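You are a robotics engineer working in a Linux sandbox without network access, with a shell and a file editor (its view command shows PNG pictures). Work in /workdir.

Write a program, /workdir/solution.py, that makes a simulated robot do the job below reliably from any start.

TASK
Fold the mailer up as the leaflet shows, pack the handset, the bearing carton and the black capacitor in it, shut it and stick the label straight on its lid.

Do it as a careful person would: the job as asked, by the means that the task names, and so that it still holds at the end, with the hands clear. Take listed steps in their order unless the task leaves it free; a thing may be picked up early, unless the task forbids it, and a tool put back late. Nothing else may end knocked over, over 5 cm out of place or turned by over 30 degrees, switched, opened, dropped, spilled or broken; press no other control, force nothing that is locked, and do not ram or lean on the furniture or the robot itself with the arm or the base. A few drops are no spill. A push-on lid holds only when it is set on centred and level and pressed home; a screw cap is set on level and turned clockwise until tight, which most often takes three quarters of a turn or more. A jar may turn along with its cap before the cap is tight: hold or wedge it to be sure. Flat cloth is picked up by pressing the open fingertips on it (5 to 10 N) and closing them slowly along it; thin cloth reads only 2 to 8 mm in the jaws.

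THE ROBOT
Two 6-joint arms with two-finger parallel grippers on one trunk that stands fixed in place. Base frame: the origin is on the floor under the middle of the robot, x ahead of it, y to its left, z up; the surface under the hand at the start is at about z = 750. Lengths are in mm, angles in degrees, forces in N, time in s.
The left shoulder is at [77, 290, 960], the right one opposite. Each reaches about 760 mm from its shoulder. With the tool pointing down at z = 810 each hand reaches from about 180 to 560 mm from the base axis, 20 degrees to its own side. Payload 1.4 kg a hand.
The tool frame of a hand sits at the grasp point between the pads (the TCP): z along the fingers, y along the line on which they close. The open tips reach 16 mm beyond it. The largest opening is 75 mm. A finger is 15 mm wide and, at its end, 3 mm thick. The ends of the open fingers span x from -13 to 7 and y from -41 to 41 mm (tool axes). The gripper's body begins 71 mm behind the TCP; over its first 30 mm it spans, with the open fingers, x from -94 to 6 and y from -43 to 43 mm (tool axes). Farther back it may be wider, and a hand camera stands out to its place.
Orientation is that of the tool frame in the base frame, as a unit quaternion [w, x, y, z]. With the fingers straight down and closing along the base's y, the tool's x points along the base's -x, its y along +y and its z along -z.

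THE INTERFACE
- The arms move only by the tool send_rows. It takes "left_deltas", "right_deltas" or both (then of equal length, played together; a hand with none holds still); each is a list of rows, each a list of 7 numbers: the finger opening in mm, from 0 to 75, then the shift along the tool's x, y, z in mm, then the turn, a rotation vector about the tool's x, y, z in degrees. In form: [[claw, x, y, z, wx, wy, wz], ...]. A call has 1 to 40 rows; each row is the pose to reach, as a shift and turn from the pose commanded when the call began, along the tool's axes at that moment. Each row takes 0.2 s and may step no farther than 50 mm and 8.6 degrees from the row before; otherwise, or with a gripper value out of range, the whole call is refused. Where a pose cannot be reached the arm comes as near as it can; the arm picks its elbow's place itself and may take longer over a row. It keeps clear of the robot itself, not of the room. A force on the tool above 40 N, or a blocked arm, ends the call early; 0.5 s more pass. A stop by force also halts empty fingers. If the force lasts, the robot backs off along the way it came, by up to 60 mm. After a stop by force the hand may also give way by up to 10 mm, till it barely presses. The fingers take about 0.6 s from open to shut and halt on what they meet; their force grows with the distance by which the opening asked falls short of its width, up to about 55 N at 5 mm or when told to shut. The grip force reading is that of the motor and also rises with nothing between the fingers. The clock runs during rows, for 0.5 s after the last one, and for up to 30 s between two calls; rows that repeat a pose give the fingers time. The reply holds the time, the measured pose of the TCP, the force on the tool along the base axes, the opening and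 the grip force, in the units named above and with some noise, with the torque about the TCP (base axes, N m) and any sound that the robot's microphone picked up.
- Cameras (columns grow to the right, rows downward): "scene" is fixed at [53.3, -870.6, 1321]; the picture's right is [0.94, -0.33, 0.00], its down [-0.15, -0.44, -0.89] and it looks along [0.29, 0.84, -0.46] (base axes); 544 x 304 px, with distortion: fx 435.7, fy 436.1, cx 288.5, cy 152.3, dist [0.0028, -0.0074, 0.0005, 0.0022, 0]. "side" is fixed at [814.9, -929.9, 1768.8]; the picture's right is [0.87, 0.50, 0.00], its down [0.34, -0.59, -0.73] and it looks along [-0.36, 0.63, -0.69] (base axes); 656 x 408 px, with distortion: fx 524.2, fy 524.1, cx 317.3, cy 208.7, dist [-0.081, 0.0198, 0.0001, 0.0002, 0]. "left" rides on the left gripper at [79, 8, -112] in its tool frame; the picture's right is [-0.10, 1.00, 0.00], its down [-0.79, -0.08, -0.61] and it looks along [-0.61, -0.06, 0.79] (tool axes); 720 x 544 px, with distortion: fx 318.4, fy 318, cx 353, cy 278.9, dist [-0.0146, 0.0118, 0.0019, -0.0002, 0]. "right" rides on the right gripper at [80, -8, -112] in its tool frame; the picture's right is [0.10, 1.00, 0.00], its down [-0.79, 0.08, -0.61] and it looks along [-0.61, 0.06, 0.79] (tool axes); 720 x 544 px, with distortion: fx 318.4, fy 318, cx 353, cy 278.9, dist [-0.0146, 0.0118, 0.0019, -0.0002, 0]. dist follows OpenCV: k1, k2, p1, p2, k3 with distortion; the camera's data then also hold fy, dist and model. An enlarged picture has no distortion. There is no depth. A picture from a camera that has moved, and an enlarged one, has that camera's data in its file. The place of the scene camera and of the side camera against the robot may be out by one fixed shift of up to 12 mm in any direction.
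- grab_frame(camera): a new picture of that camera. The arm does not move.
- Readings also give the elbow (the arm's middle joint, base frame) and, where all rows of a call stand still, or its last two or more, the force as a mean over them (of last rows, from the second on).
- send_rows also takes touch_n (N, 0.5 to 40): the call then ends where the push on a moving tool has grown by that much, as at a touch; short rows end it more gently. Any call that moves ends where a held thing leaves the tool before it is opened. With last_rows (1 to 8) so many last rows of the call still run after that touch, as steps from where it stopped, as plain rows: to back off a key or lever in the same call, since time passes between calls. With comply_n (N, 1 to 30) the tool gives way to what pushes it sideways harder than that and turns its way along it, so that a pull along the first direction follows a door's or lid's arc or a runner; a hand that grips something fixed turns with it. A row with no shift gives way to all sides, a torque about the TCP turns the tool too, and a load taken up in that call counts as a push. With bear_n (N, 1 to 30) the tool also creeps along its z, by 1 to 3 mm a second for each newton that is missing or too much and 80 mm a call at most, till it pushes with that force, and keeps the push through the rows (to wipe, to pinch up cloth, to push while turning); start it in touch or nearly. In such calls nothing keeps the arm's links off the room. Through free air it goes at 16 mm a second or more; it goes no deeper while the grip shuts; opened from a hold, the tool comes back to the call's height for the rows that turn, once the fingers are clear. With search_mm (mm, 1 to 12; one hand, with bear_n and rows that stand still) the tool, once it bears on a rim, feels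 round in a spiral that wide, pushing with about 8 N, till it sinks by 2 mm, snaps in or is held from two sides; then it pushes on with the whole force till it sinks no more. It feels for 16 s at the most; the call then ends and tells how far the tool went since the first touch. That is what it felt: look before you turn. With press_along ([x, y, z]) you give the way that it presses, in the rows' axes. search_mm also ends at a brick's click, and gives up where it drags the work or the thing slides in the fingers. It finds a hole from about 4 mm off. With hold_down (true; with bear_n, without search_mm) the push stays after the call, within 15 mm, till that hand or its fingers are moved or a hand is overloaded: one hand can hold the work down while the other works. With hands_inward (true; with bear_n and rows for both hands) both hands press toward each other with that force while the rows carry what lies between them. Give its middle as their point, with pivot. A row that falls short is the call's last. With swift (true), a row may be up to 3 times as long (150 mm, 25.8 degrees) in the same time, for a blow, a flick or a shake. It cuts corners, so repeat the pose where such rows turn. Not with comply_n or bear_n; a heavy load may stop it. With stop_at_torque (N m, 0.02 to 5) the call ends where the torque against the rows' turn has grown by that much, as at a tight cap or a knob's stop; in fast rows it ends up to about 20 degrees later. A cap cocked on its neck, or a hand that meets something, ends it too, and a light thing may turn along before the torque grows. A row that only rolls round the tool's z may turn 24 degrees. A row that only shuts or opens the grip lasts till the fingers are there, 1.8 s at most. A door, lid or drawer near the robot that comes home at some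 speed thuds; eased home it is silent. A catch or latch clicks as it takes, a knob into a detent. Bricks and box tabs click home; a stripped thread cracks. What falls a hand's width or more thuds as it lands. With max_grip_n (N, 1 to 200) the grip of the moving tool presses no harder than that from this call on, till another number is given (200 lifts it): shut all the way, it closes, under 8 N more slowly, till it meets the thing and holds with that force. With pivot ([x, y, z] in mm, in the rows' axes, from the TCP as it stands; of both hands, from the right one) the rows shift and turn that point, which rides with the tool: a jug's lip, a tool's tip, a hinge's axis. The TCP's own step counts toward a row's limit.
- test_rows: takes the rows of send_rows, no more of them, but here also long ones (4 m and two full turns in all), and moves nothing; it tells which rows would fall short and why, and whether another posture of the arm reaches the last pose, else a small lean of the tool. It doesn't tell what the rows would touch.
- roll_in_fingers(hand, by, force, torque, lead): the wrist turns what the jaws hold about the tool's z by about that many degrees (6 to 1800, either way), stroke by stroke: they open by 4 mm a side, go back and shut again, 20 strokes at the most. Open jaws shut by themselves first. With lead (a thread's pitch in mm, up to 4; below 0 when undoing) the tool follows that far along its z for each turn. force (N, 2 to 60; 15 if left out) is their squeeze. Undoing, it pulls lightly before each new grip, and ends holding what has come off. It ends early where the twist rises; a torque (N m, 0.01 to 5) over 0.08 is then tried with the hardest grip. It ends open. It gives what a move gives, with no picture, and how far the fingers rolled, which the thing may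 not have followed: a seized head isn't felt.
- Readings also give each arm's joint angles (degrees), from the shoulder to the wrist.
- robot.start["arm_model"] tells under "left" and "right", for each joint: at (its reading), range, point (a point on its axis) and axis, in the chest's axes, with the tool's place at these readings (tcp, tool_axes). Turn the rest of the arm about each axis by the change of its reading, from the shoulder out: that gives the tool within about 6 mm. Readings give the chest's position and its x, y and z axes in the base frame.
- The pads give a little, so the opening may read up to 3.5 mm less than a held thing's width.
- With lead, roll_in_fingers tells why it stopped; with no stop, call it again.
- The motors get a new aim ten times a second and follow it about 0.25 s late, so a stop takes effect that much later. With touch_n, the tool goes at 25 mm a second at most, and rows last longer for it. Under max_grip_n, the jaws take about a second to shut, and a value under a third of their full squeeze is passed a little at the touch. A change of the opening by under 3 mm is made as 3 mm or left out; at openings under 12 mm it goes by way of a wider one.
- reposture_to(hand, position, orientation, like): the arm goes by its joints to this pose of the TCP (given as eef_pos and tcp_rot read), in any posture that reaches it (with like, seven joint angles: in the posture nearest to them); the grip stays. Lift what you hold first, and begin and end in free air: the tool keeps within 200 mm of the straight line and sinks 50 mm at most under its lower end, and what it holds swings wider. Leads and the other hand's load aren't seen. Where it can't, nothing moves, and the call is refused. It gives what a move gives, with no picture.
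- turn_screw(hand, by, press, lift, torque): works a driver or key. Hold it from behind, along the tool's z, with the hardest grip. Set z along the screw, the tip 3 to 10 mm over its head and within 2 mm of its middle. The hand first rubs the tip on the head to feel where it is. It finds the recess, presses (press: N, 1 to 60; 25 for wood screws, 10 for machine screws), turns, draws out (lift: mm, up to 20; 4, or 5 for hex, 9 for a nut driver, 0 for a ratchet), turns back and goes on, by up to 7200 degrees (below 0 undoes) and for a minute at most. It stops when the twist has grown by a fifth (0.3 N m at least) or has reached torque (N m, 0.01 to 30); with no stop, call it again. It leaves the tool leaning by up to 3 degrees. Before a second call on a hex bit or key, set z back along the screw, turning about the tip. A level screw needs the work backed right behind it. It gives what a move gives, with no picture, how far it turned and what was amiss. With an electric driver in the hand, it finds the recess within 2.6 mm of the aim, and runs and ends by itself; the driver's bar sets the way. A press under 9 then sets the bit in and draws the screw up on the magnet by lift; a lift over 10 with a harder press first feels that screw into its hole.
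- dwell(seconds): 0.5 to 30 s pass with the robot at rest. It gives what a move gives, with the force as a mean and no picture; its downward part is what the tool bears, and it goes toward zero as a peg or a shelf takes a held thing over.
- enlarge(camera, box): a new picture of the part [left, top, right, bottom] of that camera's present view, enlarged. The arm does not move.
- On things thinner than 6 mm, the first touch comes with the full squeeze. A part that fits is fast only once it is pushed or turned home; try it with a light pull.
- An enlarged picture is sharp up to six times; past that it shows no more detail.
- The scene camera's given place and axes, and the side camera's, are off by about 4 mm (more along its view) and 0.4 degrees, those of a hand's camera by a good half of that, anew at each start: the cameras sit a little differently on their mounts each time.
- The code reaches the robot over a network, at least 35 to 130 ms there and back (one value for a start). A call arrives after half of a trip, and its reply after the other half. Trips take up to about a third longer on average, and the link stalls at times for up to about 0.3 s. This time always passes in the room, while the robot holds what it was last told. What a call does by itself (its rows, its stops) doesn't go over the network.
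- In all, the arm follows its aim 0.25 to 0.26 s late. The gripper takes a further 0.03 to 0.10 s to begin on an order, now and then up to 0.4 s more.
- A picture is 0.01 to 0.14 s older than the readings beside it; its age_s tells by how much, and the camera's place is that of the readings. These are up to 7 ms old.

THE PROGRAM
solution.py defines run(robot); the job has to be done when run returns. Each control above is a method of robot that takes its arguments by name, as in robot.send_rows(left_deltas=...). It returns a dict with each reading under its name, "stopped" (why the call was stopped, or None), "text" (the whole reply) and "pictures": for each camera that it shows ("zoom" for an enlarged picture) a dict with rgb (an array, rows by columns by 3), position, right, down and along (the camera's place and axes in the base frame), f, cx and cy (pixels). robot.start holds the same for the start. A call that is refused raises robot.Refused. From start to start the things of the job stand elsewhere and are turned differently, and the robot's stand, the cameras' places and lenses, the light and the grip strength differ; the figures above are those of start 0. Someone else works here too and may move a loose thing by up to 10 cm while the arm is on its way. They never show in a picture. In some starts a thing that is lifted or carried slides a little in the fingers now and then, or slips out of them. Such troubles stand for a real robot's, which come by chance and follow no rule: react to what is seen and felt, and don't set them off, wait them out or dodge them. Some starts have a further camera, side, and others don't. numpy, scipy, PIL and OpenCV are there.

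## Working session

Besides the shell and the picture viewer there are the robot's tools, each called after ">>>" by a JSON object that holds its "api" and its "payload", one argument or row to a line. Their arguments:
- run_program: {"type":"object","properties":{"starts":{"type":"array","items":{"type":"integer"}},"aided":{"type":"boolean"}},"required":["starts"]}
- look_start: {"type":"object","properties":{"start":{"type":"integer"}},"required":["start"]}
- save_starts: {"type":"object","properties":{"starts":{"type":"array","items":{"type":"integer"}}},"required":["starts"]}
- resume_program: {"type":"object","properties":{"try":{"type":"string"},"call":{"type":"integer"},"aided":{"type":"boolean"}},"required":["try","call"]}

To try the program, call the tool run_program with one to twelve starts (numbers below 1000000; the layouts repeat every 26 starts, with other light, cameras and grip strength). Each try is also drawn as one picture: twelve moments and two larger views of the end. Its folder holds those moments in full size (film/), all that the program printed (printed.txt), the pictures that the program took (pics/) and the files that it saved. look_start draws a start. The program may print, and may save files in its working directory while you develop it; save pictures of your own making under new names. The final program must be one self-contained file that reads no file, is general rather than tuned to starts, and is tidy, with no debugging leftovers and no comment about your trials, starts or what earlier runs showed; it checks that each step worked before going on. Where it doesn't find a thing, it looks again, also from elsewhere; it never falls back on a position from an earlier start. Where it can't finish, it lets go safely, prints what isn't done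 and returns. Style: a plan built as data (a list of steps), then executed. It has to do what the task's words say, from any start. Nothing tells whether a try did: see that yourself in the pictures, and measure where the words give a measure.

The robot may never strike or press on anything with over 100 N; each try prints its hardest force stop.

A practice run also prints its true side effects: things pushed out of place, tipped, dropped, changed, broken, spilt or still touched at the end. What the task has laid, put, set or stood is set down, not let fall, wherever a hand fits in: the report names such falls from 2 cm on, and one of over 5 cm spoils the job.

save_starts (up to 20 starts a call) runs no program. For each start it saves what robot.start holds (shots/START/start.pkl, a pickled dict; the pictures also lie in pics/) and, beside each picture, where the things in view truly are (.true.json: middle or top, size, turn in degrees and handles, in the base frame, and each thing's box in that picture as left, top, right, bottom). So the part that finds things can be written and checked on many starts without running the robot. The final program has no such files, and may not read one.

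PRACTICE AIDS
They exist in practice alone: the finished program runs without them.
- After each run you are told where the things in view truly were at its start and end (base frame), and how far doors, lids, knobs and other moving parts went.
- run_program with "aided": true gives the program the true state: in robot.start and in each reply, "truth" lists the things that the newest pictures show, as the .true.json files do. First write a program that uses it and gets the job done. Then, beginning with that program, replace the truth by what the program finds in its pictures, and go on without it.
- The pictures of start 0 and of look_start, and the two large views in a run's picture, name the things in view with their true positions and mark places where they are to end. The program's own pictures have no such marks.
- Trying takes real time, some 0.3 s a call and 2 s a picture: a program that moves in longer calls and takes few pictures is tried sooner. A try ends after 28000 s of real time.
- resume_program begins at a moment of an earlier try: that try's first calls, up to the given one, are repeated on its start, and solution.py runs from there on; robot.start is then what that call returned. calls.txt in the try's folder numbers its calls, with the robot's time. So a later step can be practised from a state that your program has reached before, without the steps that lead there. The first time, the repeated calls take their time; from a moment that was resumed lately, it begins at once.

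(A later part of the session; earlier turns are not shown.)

```bash
cd /workdir && ls && wc -l sol/*.py && cat sol/40_vision.py
```

```text
build.py
dev
exp
mk.py
pics
runs
shots
sol
sol_bak_082
sol_bak_083
sol_bak_ctx10
sol_bak_ctx11
sol_bak_ctx12
sol_bak_ctx13
sol_bak_ctx14
sol_bak_ctx15
sol_bak_ctx16
sol_bak_ctx7
sol_bak_ctx9
solution.py
src
start0
   155 sol/10_geometry.py
   216 sol/20_arm.py
   120 sol/30_mailer.py
   354 sol/40_vision.py
   386 sol/50_cell.py
   157 sol/60_survey.py
   277 sol/70_skills.py
   575 sol/80_fold.py
   186 sol/82_pack.py
   155 sol/84_shut.py
   133 sol/86_label.py
   119 sol/90_plan.py
  2833 total
# ---------------------------------------------------------------------------- pictures

BOARD_TINT = np.array([-0.29, 0.07])    # log(red / green), log(green / blue)
MAP_X, MAP_Y = (60, 900), (-620, 620)


def camera_pose(picture):
    axes = np.array([picture['right'], picture['down'], picture['along']]).T
    return pose(picture['position'], Rotation.from_matrix(axes).as_matrix())


class View:
    """A picture, its camera, and which pixels show card, board, white, blue and black."""

    def __init__(self, picture, camera=None, doubt=(1.0, 0.2)):
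        self.camera = camera_pose(picture) if camera is None else camera
        self.doubt = doubt
        self.focal = np.array([picture['f'], picture.get('fy', picture['f'])])
        self.centre = np.array([picture['cx'], picture['cy']])
        self.lens = picture.get('dist', np.zeros(5))
        self.rgb = cv2.GaussianBlur(picture['rgb'].astype(np.float32), (0, 0), 0.7)
        self.rgb *= max(1, 170 / np.percentile(self.rgb[::4, ::4, 1], 97).clip(20, None))
        self.size = np.array(self.rgb.shape[1::-1])
        self.clear = np.ones(self.rgb.shape[:2], np.uint8)
        logs = np.log(self.rgb + 4)
        tint = logs[..., :2] - logs[..., 1:]
        bright = self.rgb[..., 1]
        green = (tint[..., 1] - tint[..., 0] > 0.24) & (tint[..., 0] < -0.07) & (bright > 40)
        level = 108.0
        if green.mean() > 0.02:
            tint -= np.median(tint[green], axis=0) - BOARD_TINT
            level = np.median(bright[green])
        a, b = tint[..., 0], tint[..., 1]
        self.card = (a + b > 0.22) & (a > 0) & (bright > 0.22 * level)
        self.board = (a < -0.15) & (abs(b - BOARD_TINT[1]) < 0.2) & (bright > 0.16 * level)
        self.white = (abs(a) < 0.13) & (abs(a + b) < 0.2) & (bright > 1.35 * level)
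        self.blue = b < -0.2
        self.thing = ~self.board & ~self.card
        self.dark = (bright < np.where(self.thing, 1.3, 0.35) * level) & ~self.blue

    def project(self, points):
        """Pixels of points in the base frame; far off the picture for what is out of sight."""
        local = apply(inv(self.camera), points)
        x, y = (local[..., :2] / np.maximum(local[..., 2:], 5)).clip(-2, 2).T
        k1, k2, p1, p2 = self.lens[:4]
        r2 = x * x + y * y
        radial = 1 + k1 * r2 + k2 * r2 * r2
        bent = np.array([x * radial + 2 * p1 * x * y + p2 * (r2 + 2 * x * x),
                         y * radial + p1 * (r2 + 2 * y * y) + 2 * p2 * x * y]).T
        return bent * self.focal + self.centre

    def sample(self, image, pixels):
        return map_coordinates(image, [pixels[..., 1], pixels[..., 0]], order=1, output=np.float32)

    def sees(self, points):
        return self.sample(self.clear, self.project(points)) > 0.99

    def hide(self, solids):
        """Leave out what these convex solids cover."""
        for solid in solids:
            if apply(inv(self.camera), solid)[:, 2].min() > 12:
                hull = cv2.convexHull(self.project(solid).round().astype(np.int32))
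                cv2.fillConvexPoly(self.clear, hull, 0)
                cv2.polylines(self.clear, [hull], True, 0, 5)

    def within(self, outline):
        """The part of this view that lies inside a polygon."""
        part = copy(self)
        points = np.vstack([spaced(a, b, 20) for a, b in zip(outline, np.roll(outline, -1, 0))])
        part.clear = self.clear & cv2.fillPoly(np.zeros_like(self.clear), [self.project(points).round().astype(np.int32)], 1)
        return part

    def plan(self, image, z, step):
        """An image laid onto a level plane; rows run along x and columns along y."""
        xs, ys = np.arange(*MAP_X, step), np.arange(*MAP_Y, step)
        grid = np.stack([*np.meshgrid(xs, ys, indexing='ij'), np.full((len(xs), len(ys)), z)], -1)
        pixels = self.project(grid.reshape(-1, 3)).reshape(len(xs), len(ys), 2).astype(np.float32)
        return cv2.remap(image.astype(np.float32) * self.clear, pixels, None, cv2.INTER_LINEAR)


def match_outlines(evidence, step, outlines, yaws, rim):
    """Where on a plan the outlines cover most evidence, with least on a rim around them: score, x, y and yaw."""
    half = int((max(np.linalg.norm(outline, axis=1).max() for outline in outlines) + rim) / step) + 2
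    matches = []
    for yaw in yaws:
        shape = np.zeros((2 * half + 1, 2 * half + 1), np.uint8)
        for outline in outlines:
            cells = (outline @ rz(yaw).T)[:, 1::-1] / step + half
            cv2.fillPoly(shape, [cells.round().astype(np.int32)], 1)
        template = 2.0 * shape - cv2.dilate(shape, np.ones((2 * (rim // step) + 1,) * 2))
        scores = cv2.filter2D(evidence, -1, template.astype(np.float32), borderType=cv2.BORDER_CONSTANT) / shape.sum()
        i, j = np.unravel_index(scores.argmax(), scores.shape)
        matches.append((scores[i, j], MAP_X[0] + i * step, MAP_Y[0] + j * step, yaw))
    return max(matches)


def find_blank(views, yaws, step=5):
    """The rough place of the flat blank, from matching its shape to what looks like card."""
    evidence = sum(v.plan(v.card * 1.0 - v.board, BOARD_Z, step) for v in views).clip(-1, 1)
    score, *place = match_outlines(evidence, step, OUTLINES.values(), yaws, 20)
    return lying(*place) if score > 0.2 else None


def expected_edges(view, mailer):
    """The mailer's edges that a view should show: points, pixels, outward normals, panel, card behind."""
    eye = view.camera[:3, 3]
    points, beyond, panels = [], [], []
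    for k, (name, T) in enumerate(mailer.poses.items()):
        local, outward = panel_edges(name)
        facing = unit(apply(inv(T), eye) - local.mean(0))[2]
        if abs(facing) > 0.1:
            local = local + UP * np.sign(facing) * CARD / 2
            points.append(apply(T, local))
            beyond.append(apply(T, local + 3.5 * outward))
            panels.append(np.full(len(local), k))
    points, beyond, panels = np.vstack(points), np.vstack(beyond), np.concatenate(panels)
    keep = view.sees(points)
    points, beyond, panels = points[keep], beyond[keep], panels[keep]
    index = np.arange(len(points))
    faces = np.array([T[:3, 2] for T in mailer.poses.values()])
    shares = mailer.hits(eye, points)
    shares[panels, index] = np.inf
    behind = mailer.hits(eye, beyond)
    backed = np.isfinite(behind.min(0))
    alike = abs((faces[behind.argmin(0)] * faces[panels]).sum(1)) > 0.9
    keep = (shares.min(0) > 0.992) & ~(backed & alike)
    pixels = view.project(points)
    along = view.project(points + np.cross(beyond - points, faces[panels]) / 3.5) - pixels
    normals = along[:, ::-1] * (1, -1) / (np.linalg.norm(along, axis=1)[:, None] + 1e-9)
    normals *= np.sign(((view.project(beyond) - pixels) * normals).sum(1))[:, None]
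    return [part[keep] for part in (points, pixels, normals, panels, backed)]


def edge_strengths(view, pixels, normals, backed, offsets):
    """How much each spot along each normal looks like the edge of a panel."""
    spots = pixels[:, None] + offsets[None, :, None] * normals[:, None]
    ahead = normals[:, None] * 0.75
    jump = [view.sample(view.rgb[..., c], spots + ahead) - view.sample(view.rgb[..., c], spots - ahead) for c in range(3)]
    inner = view.sample(view.card, spots - 4 * ahead) > 0.5
    outer = view.sample(view.card, spots + 4 * ahead) > 0.5
    clear = view.sample(view.clear, spots + 4 * ahead) > 0.99
    return np.linalg.norm(jump, axis=0) * (inner & clear & (outer == backed[:, None]))


def fit_mailer(views, mailer, floor_doubt, angle_doubt, radii=(12, 8, 5, 3, 3)):
    """Fit the mailer and the cameras to the edges in the views.

    floor_doubt is (shift x, y, z, turn x, y, z); angle_doubt names the creases that may have moved.
    Returns the mailer and the share of its edges that were found.
    """
    names = list(angle_doubt)
    doubt = np.r_[floor_doubt, [angle_doubt[n] for n in names], np.repeat([v.doubt for v in views], 3, axis=1).ravel()]
    moves = np.array([[n in lineage(panel) for n in names] for panel in PANELS], float)
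    total = np.zeros(len(doubt))
    for radius in radii:
        rows, misses, weights = [], [], []
        for k, view in enumerate(views):
            points, pixels, normals, panels, backed = expected_edges(view, mailer)
            offsets = np.arange(-radius, radius + 0.1, 0.5)
            strength = edge_strengths(view, pixels, normals, backed, offsets)
            peak = (np.minimum(strength, 40 + 0.2 * strength) * (1 - 0.4 * (offsets / radius) ** 2)).argmax(1)
            peak = peak.clip(1, len(offsets) - 2)
            before, top, after = (strength[np.arange(len(peak)), peak + d] for d in (-1, 0, 1))
            misses.append(offsets[peak] + (0.25 * (before - after) / np.minimum(before - 2 * top + after, -1e-3)).clip(-0.5, 0.5))
            weights.append((top > 9) * np.where(backed, 0.5, 1.0))
            pull = np.array([((view.project(points + d) - pixels) * normals).sum(1) for d in np.eye(3)]).T
            twist = lambda centre: np.radians(np.cross(points - centre, pull))
            row = np.zeros((len(points), len(doubt)))
            row[:, :6] = np.c_[pull, twist(mailer.floor[:3, 3])]
            for i, name in enumerate(names):
                centre, axis = mailer.hinge(name)
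                row[:, 6 + i] = twist(centre) @ axis * moves[panels, i]
            first = 6 + len(names) + 6 * k
            row[:, first:first + 6] = -np.c_[pull, twist(view.camera[:3, 3])]
            rows.append(row)
        rows, misses, weights = np.vstack(rows), np.concatenate(misses), np.concatenate(weights)
        step = np.zeros(len(doubt))
        for scale in np.geomspace(radius, radius / 5, 6):
            weighted = rows.T * weights / (1 + ((rows @ step - misses) / scale) ** 2) / max(1, radius / 4) ** 2
            certainty = weighted @ rows + np.diag(doubt ** -2.0)
            step = np.linalg.solve(certainty, weighted @ misses - total / doubt ** 2)
        total += step
        mailer = mailer.moved(pose(step[:3]) @ about(mailer.floor[:3, 3], turn(step[3:6])))
        mailer = mailer.folded({n: mailer.angles[n] + d for n, d in zip(names, step[6:])})
        for view, d in zip(views, step[6 + len(names):].reshape(-1, 6)):
            view.camera = pose(d[:3]) @ about(view.camera[:3, 3], turn(d[3:])) @ view.camera
    found = (weights > 0) & (abs(rows @ step - misses) < 1.5)
    return mailer, found.sum() / max(len(found), 100)


def silhouette_score(view, mailer, step=4):
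    """Pixels of card less pixels of other things that the mailer would cover."""
    cover = np.zeros(view.clear[::step, ::step].shape, np.uint8)
    pixels = view.project(np.vstack([apply(T, OUTLINES[name]) for name, T in mailer.poses.items()]))
    ends = np.cumsum([len(outline) for outline in OUTLINES.values()])
    for polygon in np.split((pixels * 8 / step).astype(np.int32), ends[:-1]):
        cv2.fillPoly(cover, [polygon], 1, shift=3)
    card, clear = view.card[::step, ::step], view.clear[::step, ::step]
    size = (np.linalg.norm(view.camera[:3, 3] - mailer.floor[:3, 3]) / view.focal[0]) ** 2
    return size * np.sum((2.0 * card - 1)[(cover & clear) > 0])


def track_mailer(views, mailer, floor_doubt, angle_doubt):
    """Fit the mailer roughly by its silhouette and then finely by its edges."""
    names = list(angle_doubt)
    doubt = np.r_[floor_doubt, [angle_doubt[n] for n in names]]
    loose = np.flatnonzero(doubt > 1)

    def changed(values):
        step = np.zeros(len(doubt))
        step[loose] = values
        moved = mailer.moved(pose(step[:3]) @ about(mailer.floor[:3, 3], turn(step[3:6])))
        return moved.folded({n: mailer.angles[n] + d for n, d in zip(names, step[6:])})

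    def score(values):
        guess = changed(values)
        return sum(silhouette_score(view, guess) for view in views) - 5 * np.sum((values / doubt[loose]) ** 2)

    start = np.zeros(len(loose))
    for k in np.flatnonzero((loose >= 6) & (doubt[loose] >= 10)):
        start = max((start + share * doubt[loose[k]] * np.eye(len(loose))[k] for share in np.arange(-5, 2.1, 0.5)), key=score)
    rough = changed(climb(score, start, doubt[loose], 3)[0])
    return fit_mailer(views, rough, floor_doubt, angle_doubt)


def fingertip_shift(views, arm):
    """How far the camera sits from its nominal mount, by where it shows the open fingertips."""
    view = views[0]
    brightest = np.max([v.rgb[..., 1] for v in views], axis=0)
    tips = np.array([(5, -arm.width / 2 - 1.9, 16), (5, arm.width / 2 + 1.9, 16)])
    expect = lambda shift: view.project(apply(view.camera @ inv(pose(shift) @ arm.mount), tips))
    seen = []
    for u, v in expect(np.zeros(3)).round().astype(int):
        window = brightest[v - 25:v + 25, u - 25:u + 25]
        ground = np.median(window[:8])
        dark = ((ground - window) / (ground - 40)).clip(0, 1)
        dark[dark < 0.25] = 0
        widths = dark.sum(1)
        row = np.argmax(widths > 2.5)
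        if ground < 130 or row == 0:
            return None
        below = dark[row + 1:row + 4].sum(0)
        seen.append((u - 25 + below @ np.arange(50) / below.sum(),
                     v - 25 + row - (widths[row] - 2.5) / (widths[row] - widths[row - 1])))
    fit = least_squares(lambda shift: (expect(shift) - seen).ravel(), np.zeros(3))
    return fit.x if abs(fit.fun).max() < 1.2 and abs(fit.x).max() < 9 else None


ARM_DOUBT = np.array([1, 1, 1, 3, 3, 3, 10, 10, 10, 0.7, 0.7, 2.5, 2.5, 2.5, 0.25, 0.25, 0.25])


def calibrate(arms, sightings, shifts, blank):
    """Fit the arms' errors and the blank's place to where the hand cameras saw themselves."""
    sightings = [(arms[hand], q, sag(hand, q), seen) for hand, q, seen in sightings]

    def misfit(x):
        floor = lying(*x[:3])
        out = [x[3:] / np.tile(ARM_DOUBT, 2)]
        for arm, errors in zip(arms.values(), x[3:].reshape(2, -1)):
            arm.errors = errors
            if shifts.get(arm.hand) is not None:
                out.append((errors[11:14] - shifts[arm.hand]) / 0.4)
        for arm, q, bend, seen in sightings:
            e = arm.errors
            camera = arm.foot() @ forward(arm.hand, q + e[:6] + bend) @ pose(e[11:14]) @ arm.mount
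            off = inv(camera @ pose(rotation=turn(e[14:]))) @ floor @ seen
            out += [off[:3, 3] / 0.8, np.degrees((off - off.T)[[2, 0, 1], [1, 2, 0]]) / 2 / 0.15]
        return np.concatenate(out)

    start = np.r_[blank[:2, 3], yaw_of(blank), arms['left'].errors, arms['right'].errors]
    x = least_squares(misfit, start, loss='soft_l1', f_scale=2, max_nfev=25).x
    return lying(*x[:3]), np.median(abs(misfit(x)[34:]))


ITEMS = {'handset': ((86, 36, 17), 'white'), 'bearing carton': ((44, 44, 17), 'blue'),
         'black capacitor': ((48, 30, 18), 'dark')}
LABEL, LABEL_Z = 100.0, BOARD_Z + 75
FEEDER = ((-27, 93), (-59, 59), (-75, -0.5))    # as seen from the label's middle
BOARD_DEPTH = 440
GOOD_MATCH = 0.52
WALL_GAP = 150      # a wall may stand so far beyond the board's left end


def solid_of(size, T):
    """The corners of a block that stands on this pose."""
    return apply(T, corners((-size[0] / 2, size[0] / 2), (-size[1] / 2, size[1] / 2), (0, size[2])))


def match_solid(views, colours, solid):
    """How well the outline of a convex solid parts its colours from the rest, from 0 to 1."""
    scores = []
    for view in views:
        hull = cv2.convexHull(view.project(solid).astype(np.float32))[:, 0]
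        sides = np.roll(hull, -1, 0) - hull
        lengths = np.linalg.norm(sides, axis=1) + 1e-6
        outward = sides[:, ::-1] * (1, -1) / lengths[:, None]
        spots = hull[:, None, None] + np.linspace(0.1, 0.9, 9)[:, None, None] * sides[:, None, None]
        scale = max(1, view.focal[0] / apply(inv(view.camera), solid)[:, 2].mean())
        across = scale * np.array([0.7, 1.5, 3, 5])[:, None] * outward[:, None, None]
        clear = view.sample(view.clear, spots + across) * view.sample(view.clear, spots - across)
        images = [getattr(view, colour) for colour in colours]
        contrast = sum(view.sample(image, spots - across) - view.sample(image, spots + across) for image in images).clip(-1, 1) * clear
        scores.append([(contrast.mean((1, 2)) @ lengths) / lengths.sum(), (clear.mean((1, 2)) @ lengths) / lengths.sum()])
    contrast, seen = np.sum(scores, axis=0)
    return contrast / max(seen, 0.8)


def find_block(views, colour, size, z, allowed, step=3):
    """The pose of a block that stands at height z, and how well its outline matches; in glare a dark one may look white."""
    kind = 'thing' if size[2] else colour
    plans = lambda name: np.array([view.plan(getattr(view, name), z + 0.8 * size[2], step) for view in views])
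    share = lambda name: plans(name).sum(0) / np.maximum(plans('clear').sum(0), 1)
    tone = plans(colour).max(0)
    grid = np.meshgrid(np.arange(*MAP_X, step), np.arange(*MAP_Y, step), indexing='ij')
    evidence = np.where(allowed(*grid), (tone + share(kind)) / 2, 0) - (share('board') + share('card')) / 3
    outline = corners((-size[0] / 2, size[0] / 2), (-size[1] / 2, size[1] / 2), (0,))[[0, 1, 3, 2]]
    found = [(0.0, None, 0.0)]
    for _ in range(4):
        score, x, y, yaw = match_outlines(evidence, step, [outline], range(-90, 90, 10), 12)
        covered = np.hypot(grid[0] - x, grid[1] - y) < size[1] / 2
        evidence[covered] = -1
        if score > 0 and allowed(x, y) and (colour == 'dark' or tone[covered].mean() > 0.15):
            T, match = refind_block(views, size, pose((x, y, z), rz(yaw)), {kind, colour}, 6)
            found.append((match + tone[covered].mean() / 2, T, match))
    return max(found, key=lambda entry: entry[0])[1:]


def refind_block(views, size, T, colours, doubt=16):
    """The pose of a block that is about where it should be, and how well it matches."""
    place = lambda p: T @ pose((p[0], p[1], 0), rz(p[2]))
    score = lambda p: match_solid(views, colours, solid_of(size, place(p))) - (p[0] ** 2 + p[1] ** 2) / 4000
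    shifts = spaced(-doubt, doubt, 8)
    starts = sorted(product(shifts, shifts, (-14, 0, 14)), key=score)[-4:]
    found, value = max((climb(score, start, (4, 4, 6), 5) for start in starts), key=lambda summit: summit[1])
    return place(found), value


def find_board_end(view):
    """The farthest y at which the board is seen."""
    return MAP_Y[0] + 3 * np.flatnonzero(view.plan(view.board, BOARD_Z, 3).sum(0) > 20).max(initial=0)


def find_board_edge(views, y):
    """The x of the board's near edge around y."""
    found = []
    for view in views:
        board, clear = view.plan(view.board, BOARD_Z, 1.5), view.plan(view.clear & ~view.card, BOARD_Z, 1.5)
        columns = slice(int((y - 300 - MAP_Y[0]) / 1.5), int((y + 300 - MAP_Y[0]) / 1.5))
        board, clear = board[:, columns], clear[:, columns]
        rise = cv2.filter2D(board, -1, np.r_[-np.ones(6), 0, np.ones(6)][:, None]) / 6
        rise *= cv2.erode(clear, np.ones((13, 1))) > 0.99
        rise *= np.cumsum(board, axis=0) < 8
        found += [row for row, value in zip(rise.argmax(0), rise.max(0)) if value > 0.8]
    return MAP_X[0] + 1.5 * (np.median(found) + 0.5) if len(found) > 40 else None
```

```bash
cd /workdir && cat sol/60_survey.py
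```

```text
# ---------------------------------------------------------------------------- getting to know the place

STATIONS = 7


def park(cell, hand):
    """Take a hand out of the way, to its own side."""
    cell.travel(hand, at((330, min(400 * SIGN[hand], cell.end + 30), 950), aim(0, 10, 0)))


def find_mailer(cell):
    """Find the flat blank roughly, in the first pictures or else from above the board."""
    views = [View(picture) for picture in cell.robot.start['pictures'].values()]
    cell.mailer = Mailer(lying(450, 0, 0))
    for hand in (*HANDS, None):
        floor = find_blank(views, range(-180, 180, 4))
        if floor is not None:
            cell.mailer, cell.end = Mailer(floor), floor[1, 3] + 370
            return
        if hand:
            cell.travel(hand, cell.vantage(hand, np.array([450, 150 * SIGN[hand], BOARD_Z]), 330))
            views = [cell.view(hand)]
    raise Trouble('the blank is not to be seen')


def calibration_poses(cell, hand):
    """Poses that show the blank from as many different postures as can be."""
    arm, points = cell.arms[hand], cell.obstacles(hand)
    random = np.random.default_rng(1)
    options = []
    for _ in range(3000):
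        R = aim(random.uniform(-180, 180), random.uniform(0, 50), random.uniform(-180, 180))
        target = cell.mailer.point('floor', *random.uniform((-20, -70), (130, 70)))
        q = arm.readings_for(at(target - random.uniform(270, 340) * R @ SIGHT, R, arm.mount[:3, 3]))
        if (R @ SIGHT)[2] < -0.72 and joint_margin(q) > 8 and cell.room(hand, q, points) > 25:
            options.append(q)
            if len(options) == 90:
                break
    chosen = [arm.goal]
    while options and len(chosen) <= STATIONS:
        novelty = [min(np.linalg.norm((q - p) * (1, 1, 1, 1, 1, 0.5)) for p in chosen) for q in options]
        chosen.append(options.pop(np.argmax(novelty)))
    return [arm.tool(q) for q in sorted(chosen[1:], key=lambda q: q[5])]


def calibrate_arms(cell):
    """Learn each arm's errors from how its camera sees the flat blank."""
    sightings, shifts = [], {}
    for hand in ('right', 'left'):
        park(cell, hand)
    for hand, arm in cell.arms.items():
        views = []
        for T in calibration_poses(cell, hand):
            cell.travel(hand, T, 75)
            view = cell.view(hand)
            view.doubt = (25, 5)
            views.append(view)
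            floor = find_blank([view], cell.mailer.yaw() + np.arange(-12, 13, 3))
            if floor is not None:
                seen, share = fit_mailer([view], Mailer(floor), np.full(6, 1e-3), {}, (30, 20, 12, 8, 5, 3, 3))
                if share > 0.6:
                    sightings.append((hand, arm.joints, inv(seen.floor) @ view.camera))
        if sum(sighting[0] == hand for sighting in sightings) < 4:
            raise Trouble(f'the {hand} camera sees too little of the blank')
        shifts[hand] = fingertip_shift(views, arm)
        park(cell, hand)
    floor, misfit = calibrate(cell.arms, sightings, shifts, cell.mailer.floor)
    if misfit > 1.5:
        raise Trouble('the pictures of the blank do not agree')
    cell.mailer = Mailer(floor)
    for camera in cell.fixed:
        view = cell.view(camera)
        given, view.doubt = view.camera, (14, 0.6)
        if fit_mailer([view], cell.mailer, np.full(6, 1e-3), {}, (45, 30, 20, 12, 8, 5, 3, 3))[1] > 0.6:
            cell.corrections[camera] = view.camera @ inv(given)


def views_from_above(cell, hand, spots):
    """One more picture each time, from above the next spot."""
    views = []
    for x, y in spots:
        with suppress(Trouble):
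            cell.travel(hand, cell.vantage(hand, np.array([x, y, BOARD_Z]), 310, heading=0, lean=15))
            views.append(cell.view(hand))
            yield views


def on_board(cell):
    return lambda x, y: (cell.edge - 10 < x) & (x < cell.edge + BOARD_DEPTH) & (y < cell.end + 10)


def covers(T, size, x, y, margin):
    """Whether points lie within a margin around a block."""
    along, across = (T[0, k] * (x - T[0, 3]) + T[1, k] * (y - T[1, 3]) for k in (0, 1))
    return (abs(along) < size[0] / 2 + margin) & (abs(across) < size[1] / 2 + margin)


def note_item(cell, name, T, match):
    if match > GOOD_MATCH:
        cell.items[name] = T
    return match > GOOD_MATCH


def track_item(cell, name, views):
    """Look for an item about where it should be."""
    size, colour = ITEMS[name]
    return note_item(cell, name, *refind_block(views, size, cell.items[name], ('thing', colour)))


def spot_item(cell, name, views, area=None, z=BOARD_Z):
    """Look for an item in an area, or else anywhere on the board, but not where the others are."""
    size, colour = ITEMS[name]
    board = corners((cell.edge + 4, cell.edge + BOARD_DEPTH - 6), (cell.end - 650, cell.end - 4), (BOARD_Z,))[[0, 1, 3, 2]]
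    taken = lambda x, y: np.any([covers(T, ITEMS[other][0], x, y, 4) for other, T in cell.items.items() if other != name], axis=0)
    allowed = lambda x, y: (area or on_board(cell))(x, y) & ~taken(x, y)
    return note_item(cell, name, *find_block([view.within(board) for view in views], colour, size, z, allowed))


def search_spots(cell):
    """Beside the blank till the board's near edge is known, then all over the board's left part."""
    for shift in ((-140, 300), (-220, 220), (-60, 380)):
        if cell.edge is None:
            yield cell.mailer.point('back', 83, 0)[:2] + shift
    if cell.edge is not None:
        yield from np.add((cell.edge, cell.end), [(55, -170), (170, -130), (40, -70), (40, -280), (200, -260)])


def find_items(cell):
    """Find the board's near edge, its left end and the three items."""
    for views in views_from_above(cell, 'left', search_spots(cell)):
        cell.edge = cell.edge or find_board_edge(views, cell.mailer.floor[1, 3] + 150)
        cell.end, cell.items = max(cell.end, find_board_end(views[-1])), {}
        if len(views) > 1 and cell.edge and all([spot_item(cell, name, views) or spot_item(cell, name, views[-1:]) for name in ITEMS]):
            return park(cell, 'left')
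    raise Trouble('not all items are to be seen')


def spot_label(cell, views):
    label, match = find_block(views, 'white', (LABEL, LABEL, 0), LABEL_Z, on_board(cell))
    if match > GOOD_MATCH:
        cell.label = pose(label[:3, 3], rz(wrap(yaw_of(label), 90)))
    return match > GOOD_MATCH


def find_label(cell):
    near = cell.mailer.point('back', 83, 0) + (-60, -320, 0) if cell.label is None else cell.label[:3, 3]
    for views in views_from_above(cell, 'right', near[:2] + [(0, 0), (-70, 70), (-40, -100), (60, 120)]):
        if len(views) > 1 and spot_label(cell, views):
            cell.unseen = NOTHING
            return
    raise Trouble('the label is not to be seen')


def survey(cell):
    find_items(cell)
    find_label(cell)
    park(cell, 'right')
```

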